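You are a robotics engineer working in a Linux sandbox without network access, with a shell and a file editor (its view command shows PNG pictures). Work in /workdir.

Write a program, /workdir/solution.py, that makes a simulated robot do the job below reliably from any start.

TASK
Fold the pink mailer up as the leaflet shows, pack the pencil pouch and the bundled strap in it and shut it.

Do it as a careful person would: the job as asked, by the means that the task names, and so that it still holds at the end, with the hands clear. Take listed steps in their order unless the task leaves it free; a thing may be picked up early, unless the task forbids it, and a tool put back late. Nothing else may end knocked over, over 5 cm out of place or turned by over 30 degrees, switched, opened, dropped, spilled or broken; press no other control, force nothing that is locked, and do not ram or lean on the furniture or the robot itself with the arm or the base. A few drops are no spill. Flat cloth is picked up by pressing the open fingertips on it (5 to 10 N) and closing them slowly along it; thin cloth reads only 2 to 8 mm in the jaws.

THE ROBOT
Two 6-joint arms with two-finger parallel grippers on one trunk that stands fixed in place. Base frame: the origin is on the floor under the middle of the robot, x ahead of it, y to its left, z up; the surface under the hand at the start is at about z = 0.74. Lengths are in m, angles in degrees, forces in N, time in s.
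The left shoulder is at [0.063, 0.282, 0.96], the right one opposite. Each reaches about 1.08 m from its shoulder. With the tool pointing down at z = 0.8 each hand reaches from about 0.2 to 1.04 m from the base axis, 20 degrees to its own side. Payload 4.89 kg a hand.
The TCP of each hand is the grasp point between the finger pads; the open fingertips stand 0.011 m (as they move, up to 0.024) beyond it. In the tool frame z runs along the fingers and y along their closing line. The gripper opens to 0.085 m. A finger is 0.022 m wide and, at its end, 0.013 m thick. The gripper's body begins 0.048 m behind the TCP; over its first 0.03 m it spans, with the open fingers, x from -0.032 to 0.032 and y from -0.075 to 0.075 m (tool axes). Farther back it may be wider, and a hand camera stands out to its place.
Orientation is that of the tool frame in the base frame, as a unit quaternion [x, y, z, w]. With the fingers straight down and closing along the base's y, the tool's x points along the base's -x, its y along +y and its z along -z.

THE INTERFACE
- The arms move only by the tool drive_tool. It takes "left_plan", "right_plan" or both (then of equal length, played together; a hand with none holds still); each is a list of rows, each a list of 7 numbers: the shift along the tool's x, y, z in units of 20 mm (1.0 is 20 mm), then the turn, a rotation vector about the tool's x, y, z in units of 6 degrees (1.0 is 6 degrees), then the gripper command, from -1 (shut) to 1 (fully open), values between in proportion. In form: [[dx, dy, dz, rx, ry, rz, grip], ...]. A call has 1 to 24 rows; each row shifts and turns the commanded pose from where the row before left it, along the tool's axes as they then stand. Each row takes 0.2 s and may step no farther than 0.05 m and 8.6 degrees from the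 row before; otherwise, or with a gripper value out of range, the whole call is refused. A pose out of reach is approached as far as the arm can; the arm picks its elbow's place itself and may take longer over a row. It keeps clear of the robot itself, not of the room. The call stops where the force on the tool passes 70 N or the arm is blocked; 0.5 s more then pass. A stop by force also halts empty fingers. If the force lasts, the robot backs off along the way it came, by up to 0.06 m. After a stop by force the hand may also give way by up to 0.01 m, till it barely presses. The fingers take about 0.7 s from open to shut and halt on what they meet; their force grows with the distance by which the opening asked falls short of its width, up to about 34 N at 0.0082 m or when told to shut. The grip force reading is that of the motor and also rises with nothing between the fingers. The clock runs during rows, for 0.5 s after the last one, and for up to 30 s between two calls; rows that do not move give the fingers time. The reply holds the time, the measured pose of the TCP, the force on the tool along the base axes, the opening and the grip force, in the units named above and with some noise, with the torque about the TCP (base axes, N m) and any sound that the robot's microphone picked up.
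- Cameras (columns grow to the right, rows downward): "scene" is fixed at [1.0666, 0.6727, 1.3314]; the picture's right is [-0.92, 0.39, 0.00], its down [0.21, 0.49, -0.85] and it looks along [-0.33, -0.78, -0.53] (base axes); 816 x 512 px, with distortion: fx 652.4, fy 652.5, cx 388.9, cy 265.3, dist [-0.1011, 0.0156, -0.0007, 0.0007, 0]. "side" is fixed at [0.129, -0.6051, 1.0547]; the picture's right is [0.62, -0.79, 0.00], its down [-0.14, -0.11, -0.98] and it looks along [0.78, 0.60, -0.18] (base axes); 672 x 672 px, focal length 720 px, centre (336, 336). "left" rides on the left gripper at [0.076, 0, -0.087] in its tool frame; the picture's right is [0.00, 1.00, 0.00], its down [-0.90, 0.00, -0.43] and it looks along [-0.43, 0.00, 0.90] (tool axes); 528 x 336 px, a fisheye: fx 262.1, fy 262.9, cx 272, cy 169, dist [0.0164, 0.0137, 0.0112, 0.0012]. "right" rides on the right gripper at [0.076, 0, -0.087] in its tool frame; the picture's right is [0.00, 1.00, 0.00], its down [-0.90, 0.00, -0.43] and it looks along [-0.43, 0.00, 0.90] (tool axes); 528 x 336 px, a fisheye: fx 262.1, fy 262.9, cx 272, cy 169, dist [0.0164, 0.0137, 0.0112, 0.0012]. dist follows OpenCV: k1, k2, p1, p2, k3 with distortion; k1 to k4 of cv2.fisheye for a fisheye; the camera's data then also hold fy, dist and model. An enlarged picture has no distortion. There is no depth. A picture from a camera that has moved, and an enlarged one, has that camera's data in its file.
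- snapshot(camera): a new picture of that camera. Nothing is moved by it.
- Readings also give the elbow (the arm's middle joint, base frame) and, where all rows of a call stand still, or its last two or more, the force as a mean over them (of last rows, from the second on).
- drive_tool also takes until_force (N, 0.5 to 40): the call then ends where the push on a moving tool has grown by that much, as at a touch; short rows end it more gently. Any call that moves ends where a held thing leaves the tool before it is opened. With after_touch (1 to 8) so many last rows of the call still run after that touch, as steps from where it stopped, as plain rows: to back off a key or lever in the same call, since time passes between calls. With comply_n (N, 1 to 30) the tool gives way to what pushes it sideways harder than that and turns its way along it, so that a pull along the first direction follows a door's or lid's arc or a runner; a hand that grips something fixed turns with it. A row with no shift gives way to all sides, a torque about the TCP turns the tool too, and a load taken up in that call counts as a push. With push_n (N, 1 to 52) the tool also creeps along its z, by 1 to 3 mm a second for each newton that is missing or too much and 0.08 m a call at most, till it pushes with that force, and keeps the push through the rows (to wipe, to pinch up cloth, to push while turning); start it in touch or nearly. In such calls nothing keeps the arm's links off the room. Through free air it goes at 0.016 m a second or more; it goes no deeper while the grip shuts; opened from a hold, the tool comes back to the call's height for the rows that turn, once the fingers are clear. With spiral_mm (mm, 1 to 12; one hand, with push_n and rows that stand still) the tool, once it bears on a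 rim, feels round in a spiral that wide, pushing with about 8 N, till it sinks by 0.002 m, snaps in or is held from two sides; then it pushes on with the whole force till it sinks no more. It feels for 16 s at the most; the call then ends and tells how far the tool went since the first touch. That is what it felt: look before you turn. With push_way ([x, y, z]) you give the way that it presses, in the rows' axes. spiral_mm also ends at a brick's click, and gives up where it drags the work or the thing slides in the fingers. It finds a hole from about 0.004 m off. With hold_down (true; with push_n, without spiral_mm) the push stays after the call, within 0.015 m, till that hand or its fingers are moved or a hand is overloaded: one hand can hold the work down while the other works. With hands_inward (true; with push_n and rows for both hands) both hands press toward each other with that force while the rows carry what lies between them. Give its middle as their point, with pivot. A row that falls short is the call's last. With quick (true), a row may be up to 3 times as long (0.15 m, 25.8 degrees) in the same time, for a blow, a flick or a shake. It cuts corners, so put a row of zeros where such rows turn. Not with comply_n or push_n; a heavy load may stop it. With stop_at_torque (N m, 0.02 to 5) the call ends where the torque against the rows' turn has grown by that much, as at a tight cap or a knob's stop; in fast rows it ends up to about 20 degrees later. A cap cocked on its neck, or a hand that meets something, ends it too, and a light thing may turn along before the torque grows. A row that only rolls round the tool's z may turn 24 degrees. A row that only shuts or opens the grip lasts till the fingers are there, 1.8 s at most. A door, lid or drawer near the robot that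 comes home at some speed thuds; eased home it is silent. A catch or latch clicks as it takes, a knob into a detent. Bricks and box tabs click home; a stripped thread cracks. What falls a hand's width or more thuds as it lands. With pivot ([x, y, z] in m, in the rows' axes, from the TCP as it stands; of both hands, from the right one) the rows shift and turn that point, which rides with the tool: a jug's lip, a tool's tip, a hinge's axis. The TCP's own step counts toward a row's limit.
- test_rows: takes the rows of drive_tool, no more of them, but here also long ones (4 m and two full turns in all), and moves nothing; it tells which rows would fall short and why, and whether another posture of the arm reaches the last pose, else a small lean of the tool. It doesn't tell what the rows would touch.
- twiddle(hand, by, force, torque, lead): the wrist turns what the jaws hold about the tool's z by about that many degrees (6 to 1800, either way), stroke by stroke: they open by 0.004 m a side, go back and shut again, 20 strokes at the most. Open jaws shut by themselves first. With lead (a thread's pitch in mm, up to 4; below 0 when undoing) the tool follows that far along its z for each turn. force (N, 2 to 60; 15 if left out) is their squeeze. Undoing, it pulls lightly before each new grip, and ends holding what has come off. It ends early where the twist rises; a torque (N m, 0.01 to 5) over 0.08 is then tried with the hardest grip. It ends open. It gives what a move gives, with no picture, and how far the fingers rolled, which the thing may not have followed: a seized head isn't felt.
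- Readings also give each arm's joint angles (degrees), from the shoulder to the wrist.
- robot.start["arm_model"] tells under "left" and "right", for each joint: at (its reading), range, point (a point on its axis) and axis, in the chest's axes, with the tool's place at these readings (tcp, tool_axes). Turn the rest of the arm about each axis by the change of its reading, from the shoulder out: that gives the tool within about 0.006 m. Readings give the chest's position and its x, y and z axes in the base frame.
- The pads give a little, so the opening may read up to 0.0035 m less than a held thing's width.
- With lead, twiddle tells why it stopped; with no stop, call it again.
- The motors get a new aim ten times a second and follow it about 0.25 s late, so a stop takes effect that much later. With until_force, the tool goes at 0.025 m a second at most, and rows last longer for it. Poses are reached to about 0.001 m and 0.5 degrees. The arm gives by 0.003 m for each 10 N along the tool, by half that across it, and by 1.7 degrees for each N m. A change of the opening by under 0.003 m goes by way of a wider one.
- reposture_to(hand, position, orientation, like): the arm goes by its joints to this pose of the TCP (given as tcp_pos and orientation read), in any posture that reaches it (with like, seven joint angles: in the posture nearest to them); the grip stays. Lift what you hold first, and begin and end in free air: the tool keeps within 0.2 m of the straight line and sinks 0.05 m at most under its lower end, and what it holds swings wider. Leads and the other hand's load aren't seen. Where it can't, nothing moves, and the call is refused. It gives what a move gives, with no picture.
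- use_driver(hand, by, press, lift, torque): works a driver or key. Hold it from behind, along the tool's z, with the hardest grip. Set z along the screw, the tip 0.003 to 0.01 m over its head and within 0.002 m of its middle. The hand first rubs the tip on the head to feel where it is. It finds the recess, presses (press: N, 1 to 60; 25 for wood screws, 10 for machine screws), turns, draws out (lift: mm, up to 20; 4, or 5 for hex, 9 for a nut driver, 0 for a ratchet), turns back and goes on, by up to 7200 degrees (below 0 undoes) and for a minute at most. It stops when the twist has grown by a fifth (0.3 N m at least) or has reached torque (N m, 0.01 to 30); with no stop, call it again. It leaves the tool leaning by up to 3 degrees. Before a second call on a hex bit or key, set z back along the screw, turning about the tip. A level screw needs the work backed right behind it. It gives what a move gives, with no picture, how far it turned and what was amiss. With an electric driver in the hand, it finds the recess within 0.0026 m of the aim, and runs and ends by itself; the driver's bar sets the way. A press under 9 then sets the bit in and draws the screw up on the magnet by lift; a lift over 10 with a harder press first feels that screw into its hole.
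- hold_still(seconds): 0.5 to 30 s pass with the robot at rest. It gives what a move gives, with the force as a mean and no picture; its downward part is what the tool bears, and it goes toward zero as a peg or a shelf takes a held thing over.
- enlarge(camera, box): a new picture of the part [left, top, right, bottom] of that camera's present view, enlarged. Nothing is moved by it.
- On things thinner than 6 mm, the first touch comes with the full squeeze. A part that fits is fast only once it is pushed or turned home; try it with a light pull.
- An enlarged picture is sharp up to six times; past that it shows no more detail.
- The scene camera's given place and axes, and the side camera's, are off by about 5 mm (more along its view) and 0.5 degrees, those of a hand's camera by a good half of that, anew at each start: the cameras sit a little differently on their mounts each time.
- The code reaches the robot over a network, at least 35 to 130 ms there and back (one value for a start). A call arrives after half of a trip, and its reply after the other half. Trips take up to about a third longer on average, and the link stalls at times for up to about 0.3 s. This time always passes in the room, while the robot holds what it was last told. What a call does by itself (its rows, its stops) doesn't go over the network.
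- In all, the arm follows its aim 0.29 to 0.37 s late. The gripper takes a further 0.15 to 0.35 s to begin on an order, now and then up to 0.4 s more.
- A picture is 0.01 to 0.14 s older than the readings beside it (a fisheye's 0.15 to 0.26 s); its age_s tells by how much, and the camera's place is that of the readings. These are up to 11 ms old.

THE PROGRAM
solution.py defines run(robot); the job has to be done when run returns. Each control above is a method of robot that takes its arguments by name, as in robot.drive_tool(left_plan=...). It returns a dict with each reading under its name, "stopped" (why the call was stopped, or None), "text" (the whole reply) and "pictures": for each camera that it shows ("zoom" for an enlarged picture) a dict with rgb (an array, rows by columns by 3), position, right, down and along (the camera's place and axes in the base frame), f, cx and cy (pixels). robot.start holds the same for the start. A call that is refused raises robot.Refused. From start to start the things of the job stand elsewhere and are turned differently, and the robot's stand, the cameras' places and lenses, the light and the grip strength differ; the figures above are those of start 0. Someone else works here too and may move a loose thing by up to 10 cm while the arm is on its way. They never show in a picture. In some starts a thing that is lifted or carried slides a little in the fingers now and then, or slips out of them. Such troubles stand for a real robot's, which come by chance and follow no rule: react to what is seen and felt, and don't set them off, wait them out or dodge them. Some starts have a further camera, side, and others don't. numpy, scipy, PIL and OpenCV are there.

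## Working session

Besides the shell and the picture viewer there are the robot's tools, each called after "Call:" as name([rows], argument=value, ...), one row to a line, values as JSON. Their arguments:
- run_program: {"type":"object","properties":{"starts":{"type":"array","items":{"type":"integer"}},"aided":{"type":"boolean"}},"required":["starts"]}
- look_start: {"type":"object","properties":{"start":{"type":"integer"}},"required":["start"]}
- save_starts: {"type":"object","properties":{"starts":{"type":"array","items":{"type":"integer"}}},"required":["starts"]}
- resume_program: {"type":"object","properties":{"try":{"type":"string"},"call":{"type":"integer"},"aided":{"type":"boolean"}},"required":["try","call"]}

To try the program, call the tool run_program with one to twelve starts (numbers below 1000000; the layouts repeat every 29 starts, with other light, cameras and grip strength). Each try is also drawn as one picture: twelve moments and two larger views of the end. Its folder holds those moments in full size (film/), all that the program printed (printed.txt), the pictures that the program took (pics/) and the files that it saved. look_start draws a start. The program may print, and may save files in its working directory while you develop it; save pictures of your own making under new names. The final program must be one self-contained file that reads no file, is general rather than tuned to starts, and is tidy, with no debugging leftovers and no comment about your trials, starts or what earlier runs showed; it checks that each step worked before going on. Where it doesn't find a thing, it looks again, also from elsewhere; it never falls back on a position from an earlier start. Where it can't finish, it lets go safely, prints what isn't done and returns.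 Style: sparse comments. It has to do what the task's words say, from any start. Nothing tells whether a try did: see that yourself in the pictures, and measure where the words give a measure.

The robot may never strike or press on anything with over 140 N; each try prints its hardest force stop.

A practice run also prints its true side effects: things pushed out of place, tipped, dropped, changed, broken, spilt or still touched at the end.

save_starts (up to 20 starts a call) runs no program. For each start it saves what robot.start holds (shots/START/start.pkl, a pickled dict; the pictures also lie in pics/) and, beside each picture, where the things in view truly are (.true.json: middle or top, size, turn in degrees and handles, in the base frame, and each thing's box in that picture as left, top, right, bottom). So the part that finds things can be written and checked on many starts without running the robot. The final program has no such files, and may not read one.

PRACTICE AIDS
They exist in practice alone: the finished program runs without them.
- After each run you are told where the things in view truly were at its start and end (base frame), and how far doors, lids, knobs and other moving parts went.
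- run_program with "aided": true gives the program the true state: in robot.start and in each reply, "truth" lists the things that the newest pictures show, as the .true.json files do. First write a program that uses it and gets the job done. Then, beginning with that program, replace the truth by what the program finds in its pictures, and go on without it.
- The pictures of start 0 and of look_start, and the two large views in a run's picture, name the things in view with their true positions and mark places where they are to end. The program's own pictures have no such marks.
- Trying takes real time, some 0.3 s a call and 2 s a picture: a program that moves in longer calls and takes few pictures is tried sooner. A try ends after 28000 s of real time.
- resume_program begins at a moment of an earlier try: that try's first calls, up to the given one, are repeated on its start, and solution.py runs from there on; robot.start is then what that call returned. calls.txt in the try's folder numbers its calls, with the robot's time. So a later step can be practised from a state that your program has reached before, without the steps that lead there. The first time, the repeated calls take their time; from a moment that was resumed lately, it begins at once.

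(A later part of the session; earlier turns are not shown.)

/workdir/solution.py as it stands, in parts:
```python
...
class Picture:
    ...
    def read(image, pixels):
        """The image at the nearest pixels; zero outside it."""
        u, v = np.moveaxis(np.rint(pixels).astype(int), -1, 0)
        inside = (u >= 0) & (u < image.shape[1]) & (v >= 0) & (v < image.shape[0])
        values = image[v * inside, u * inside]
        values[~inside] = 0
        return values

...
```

```bash
cd /workdir && python - <<'E'
from PIL import Image, ImageDraw
sets={'768724':'259_left 266_left 281_left 288_left 293_left 298_left 305_left 313_left'.split(),
      '940878':'292_left 299_right 318_left 319_right 325_right 331_right 336_right 344_right'.split()}
W,H=440,280
m=Image.new('RGB',(4*W,4*H))
k=0
for s,ns in sets.items():
    for n in ns:
        im=Image.open(f'runs/093_start{s}/pics/{n}.png').convert('RGB').resize((W,H))
        ImageDraw.Draw(im).text((4,4),f'{s} {n}',fill='yellow')
        m.paste(im,(k%4*W,k//4*H)); k+=1
m.save('tmp/retry093.png')
E
sed -n 232,262p runs/093_start768724/calls.txt | tr '\n' ';'; echo; sed -n 258,290p runs/093_start940878/calls.txt | tr '\n' ';'
```

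```text
232 473.6 s drive_tool;233 475.1 s drive_tool;234 476.5 s drive_tool;235 478.1 s drive_tool;236 479.5 s drive_tool;237 481.4 s drive_tool;238 484.3 s drive_tool;239 486.1 s drive_tool;240 487.2 s hold_still;241 487.4 s snapshot;242 487.5 s snapshot;243 494.6 s drive_tool;244 495.9 s drive_tool;245 497.9 s drive_tool;246 499.1 s hold_still;247 499.2 s snapshot;248 501.4 s drive_tool;249 507.0 s drive_tool;250 508.4 s drive_tool;251 509.5 s hold_still;252 509.6 s snapshot;253 509.8 s snapshot;254 516.3 s drive_tool;255 520.1 s drive_tool;256 521.2 s hold_still;257 521.4 s snapshot;258 521.5 s snapshot;259 533.1 s drive_tool;260 535.4 s drive_tool;261 538.3 s drive_tool;262 539.5 s hold_still;
258 493.2 s snapshot;259 495.1 s drive_tool;260 496.8 s drive_tool;261 498.6 s drive_tool;262 499.6 s drive_tool;263 505.1 s drive_tool;264 507.6 s drive_tool;265 511.6 s drive_tool;266 513.2 s drive_tool;267 514.5 s drive_tool;268 515.7 s drive_tool;269 517.3 s drive_tool;270 518.6 s drive_tool;271 520.0 s drive_tool;272 525.4 s drive_tool;273 526.7 s drive_tool;274 528.4 s drive_tool;275 529.4 s hold_still;276 529.5 s snapshot;277 529.5 s snapshot;278 536.4 s drive_tool;279 537.6 s drive_tool;280 539.4 s drive_tool;281 540.5 s hold_still;282 540.5 s snapshot;283 542.5 s drive_tool;284 548.0 s drive_tool;285 549.5 s drive_tool;286 550.5 s hold_still;287 550.5 s snapshot;288 550.6 s snapshot;289 557.4 s drive_tool;290 560.2 s drive_tool;
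```

View /workdir/tmp/retry093.png

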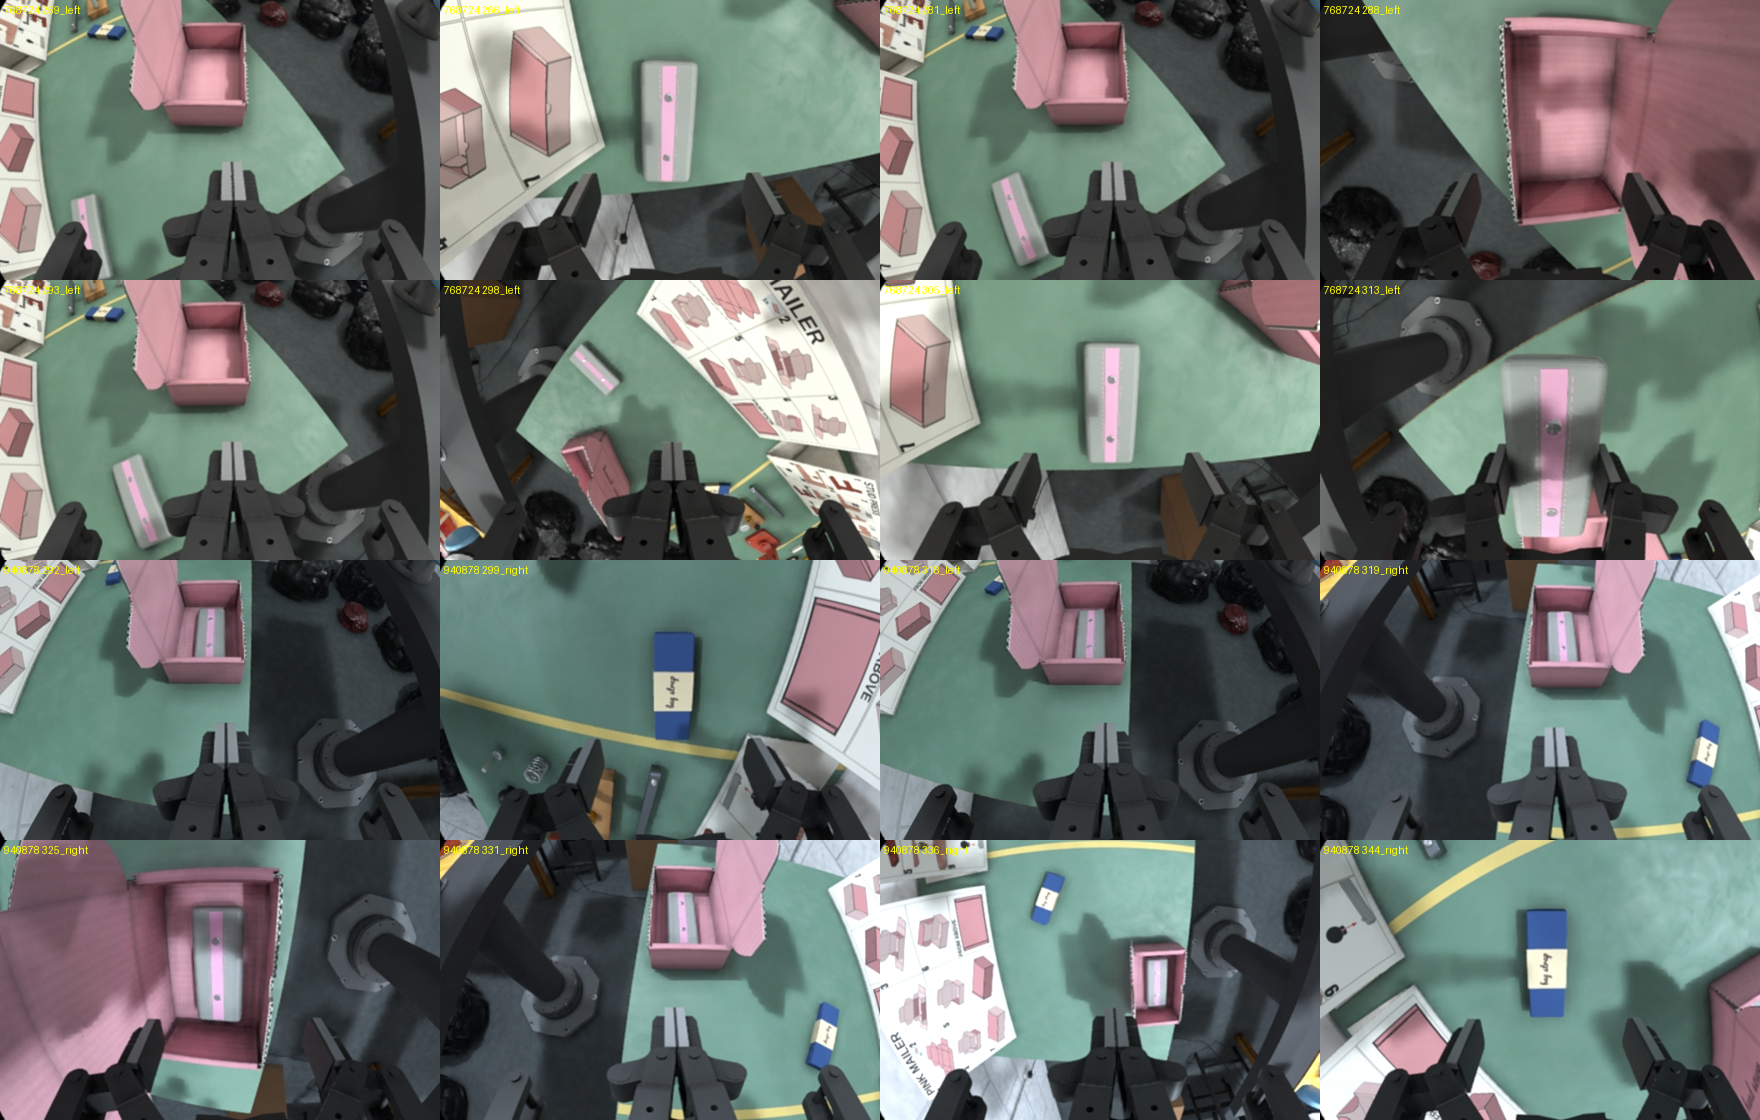

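```bash
cd /workdir && grep -n "def let_go" -A22 solution.py; echo; sed -n 224,242p runs/093_start768724/calls.txt | tr '\n' ';'; echo; echo; sed -n 263,274p runs/093_start768724/calls.txt | tr '\n' ';'; echo; echo; sed -n 258,277p runs/093_start940878/calls.txt | tr '\n' ';'; echo; echo; sed -n 298,312p runs/093_start940878/calls.txt | tr '\n' ';'; echo; ls runs/093_start940878 runs/093_start940878/film; python -c "import ast;ast.parse(open('solution.py').read());print('ok')"
```

```text
748:    def let_go(self):
749-        """Each hand puts down what it carries, opens a little, draws back and rises."""
750-        for hand in sorted(SIDE, key=lambda hand: -self.pose(hand).p[2]):
751-            if self.gap(hand) > max(30, self.aim[hand].gap + 8) and not self.resisted(hand, 4):
752-                self.move({hand: [self.aim[hand].shifted(UP * (BENCH - self.aim[hand].tip()[2]))]}, until_force=4)
753-            self.rebase(hand, min(FULL, self.gap(hand) + 25))
754-            here = self.aim[hand]
755-            clear = here.back(60 if here.tip()[2] < BENCH + 230 else 0)
756-            for pose in here, clear, self.linkage[hand].drawn_in(clear.raised(BENCH + 250)):
757-                self.move({hand: [pose]})
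758-
759-    def look(self, *hands):
760-        self.wait()
761-        return [self.develop(hand, self.robot.snapshot(camera=hand)['pictures'][hand]) for hand in hands]
762-
763-    def develop(self, hand, data):
764-        """A camera's first picture sets its white balance."""
765-        if hand not in self.gains:
766-            self.gains[hand] = white_balance(data['rgb'])
767-        return Picture(data, self.mount[hand], self.gains[hand])
768-
769-    def expect(self, angles):
770-        self.mailer = self.mailer.folded(angles)

224 461.8 s drive_tool;225 463.8 s drive_tool;226 464.9 s hold_still;227 465.0 s snapshot;228 467.1 s drive_tool;229 469.0 s drive_tool;230 470.9 s drive_tool;231 472.0 s drive_tool;232 473.6 s drive_tool;233 475.1 s drive_tool;234 476.5 s drive_tool;235 478.1 s drive_tool;236 479.5 s drive_tool;237 481.4 s drive_tool;238 484.3 s drive_tool;239 486.1 s drive_tool;240 487.2 s hold_still;241 487.4 s snapshot;242 487.5 s snapshot;

263 539.6 s snapshot;264 541.5 s drive_tool;265 543.5 s drive_tool;266 545.5 s drive_tool;267 546.6 s drive_tool;268 552.2 s drive_tool;269 557.8 s drive_tool;270 558.9 s hold_still;271 559.0 s snapshot;272 562.0 s drive_tool;273 565.0 s drive_tool;274 566.5 s drive_tool;

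258 493.2 s snapshot;259 495.1 s drive_tool;260 496.8 s drive_tool;261 498.6 s drive_tool;262 499.6 s drive_tool;263 505.1 s drive_tool;264 507.6 s drive_tool;265 511.6 s drive_tool;266 513.2 s drive_tool;267 514.5 s drive_tool;268 515.7 s drive_tool;269 517.3 s drive_tool;270 518.6 s drive_tool;271 520.0 s drive_tool;272 525.4 s drive_tool;273 526.7 s drive_tool;274 528.4 s drive_tool;275 529.4 s hold_still;276 529.5 s snapshot;277 529.5 s snapshot;

298 582.3 s drive_tool;299 583.3 s hold_still;300 583.4 s snapshot;301 585.3 s drive_tool;302 587.1 s drive_tool;303 588.7 s drive_tool;304 589.7 s drive_tool;305 595.2 s drive_tool;306 596.3 s hold_still;307 596.4 s snapshot;308 599.4 s drive_tool;309 602.5 s drive_tool;310 604.2 s drive_tool;311 605.4 s drive_tool;312 606.8 s drive_tool;
runs/093_start940878:
calls.txt
film
film.png
pics
printed.txt
solution.py

runs/093_start940878/film:
00_0s.png
01_36s.png
02_72s.png
03_100s.png
04_125s.png
05_181s.png
06_231s.png
07_325s.png
08_403s.png
09_505s.png
10_709s.png
11_761s.png
ok
```

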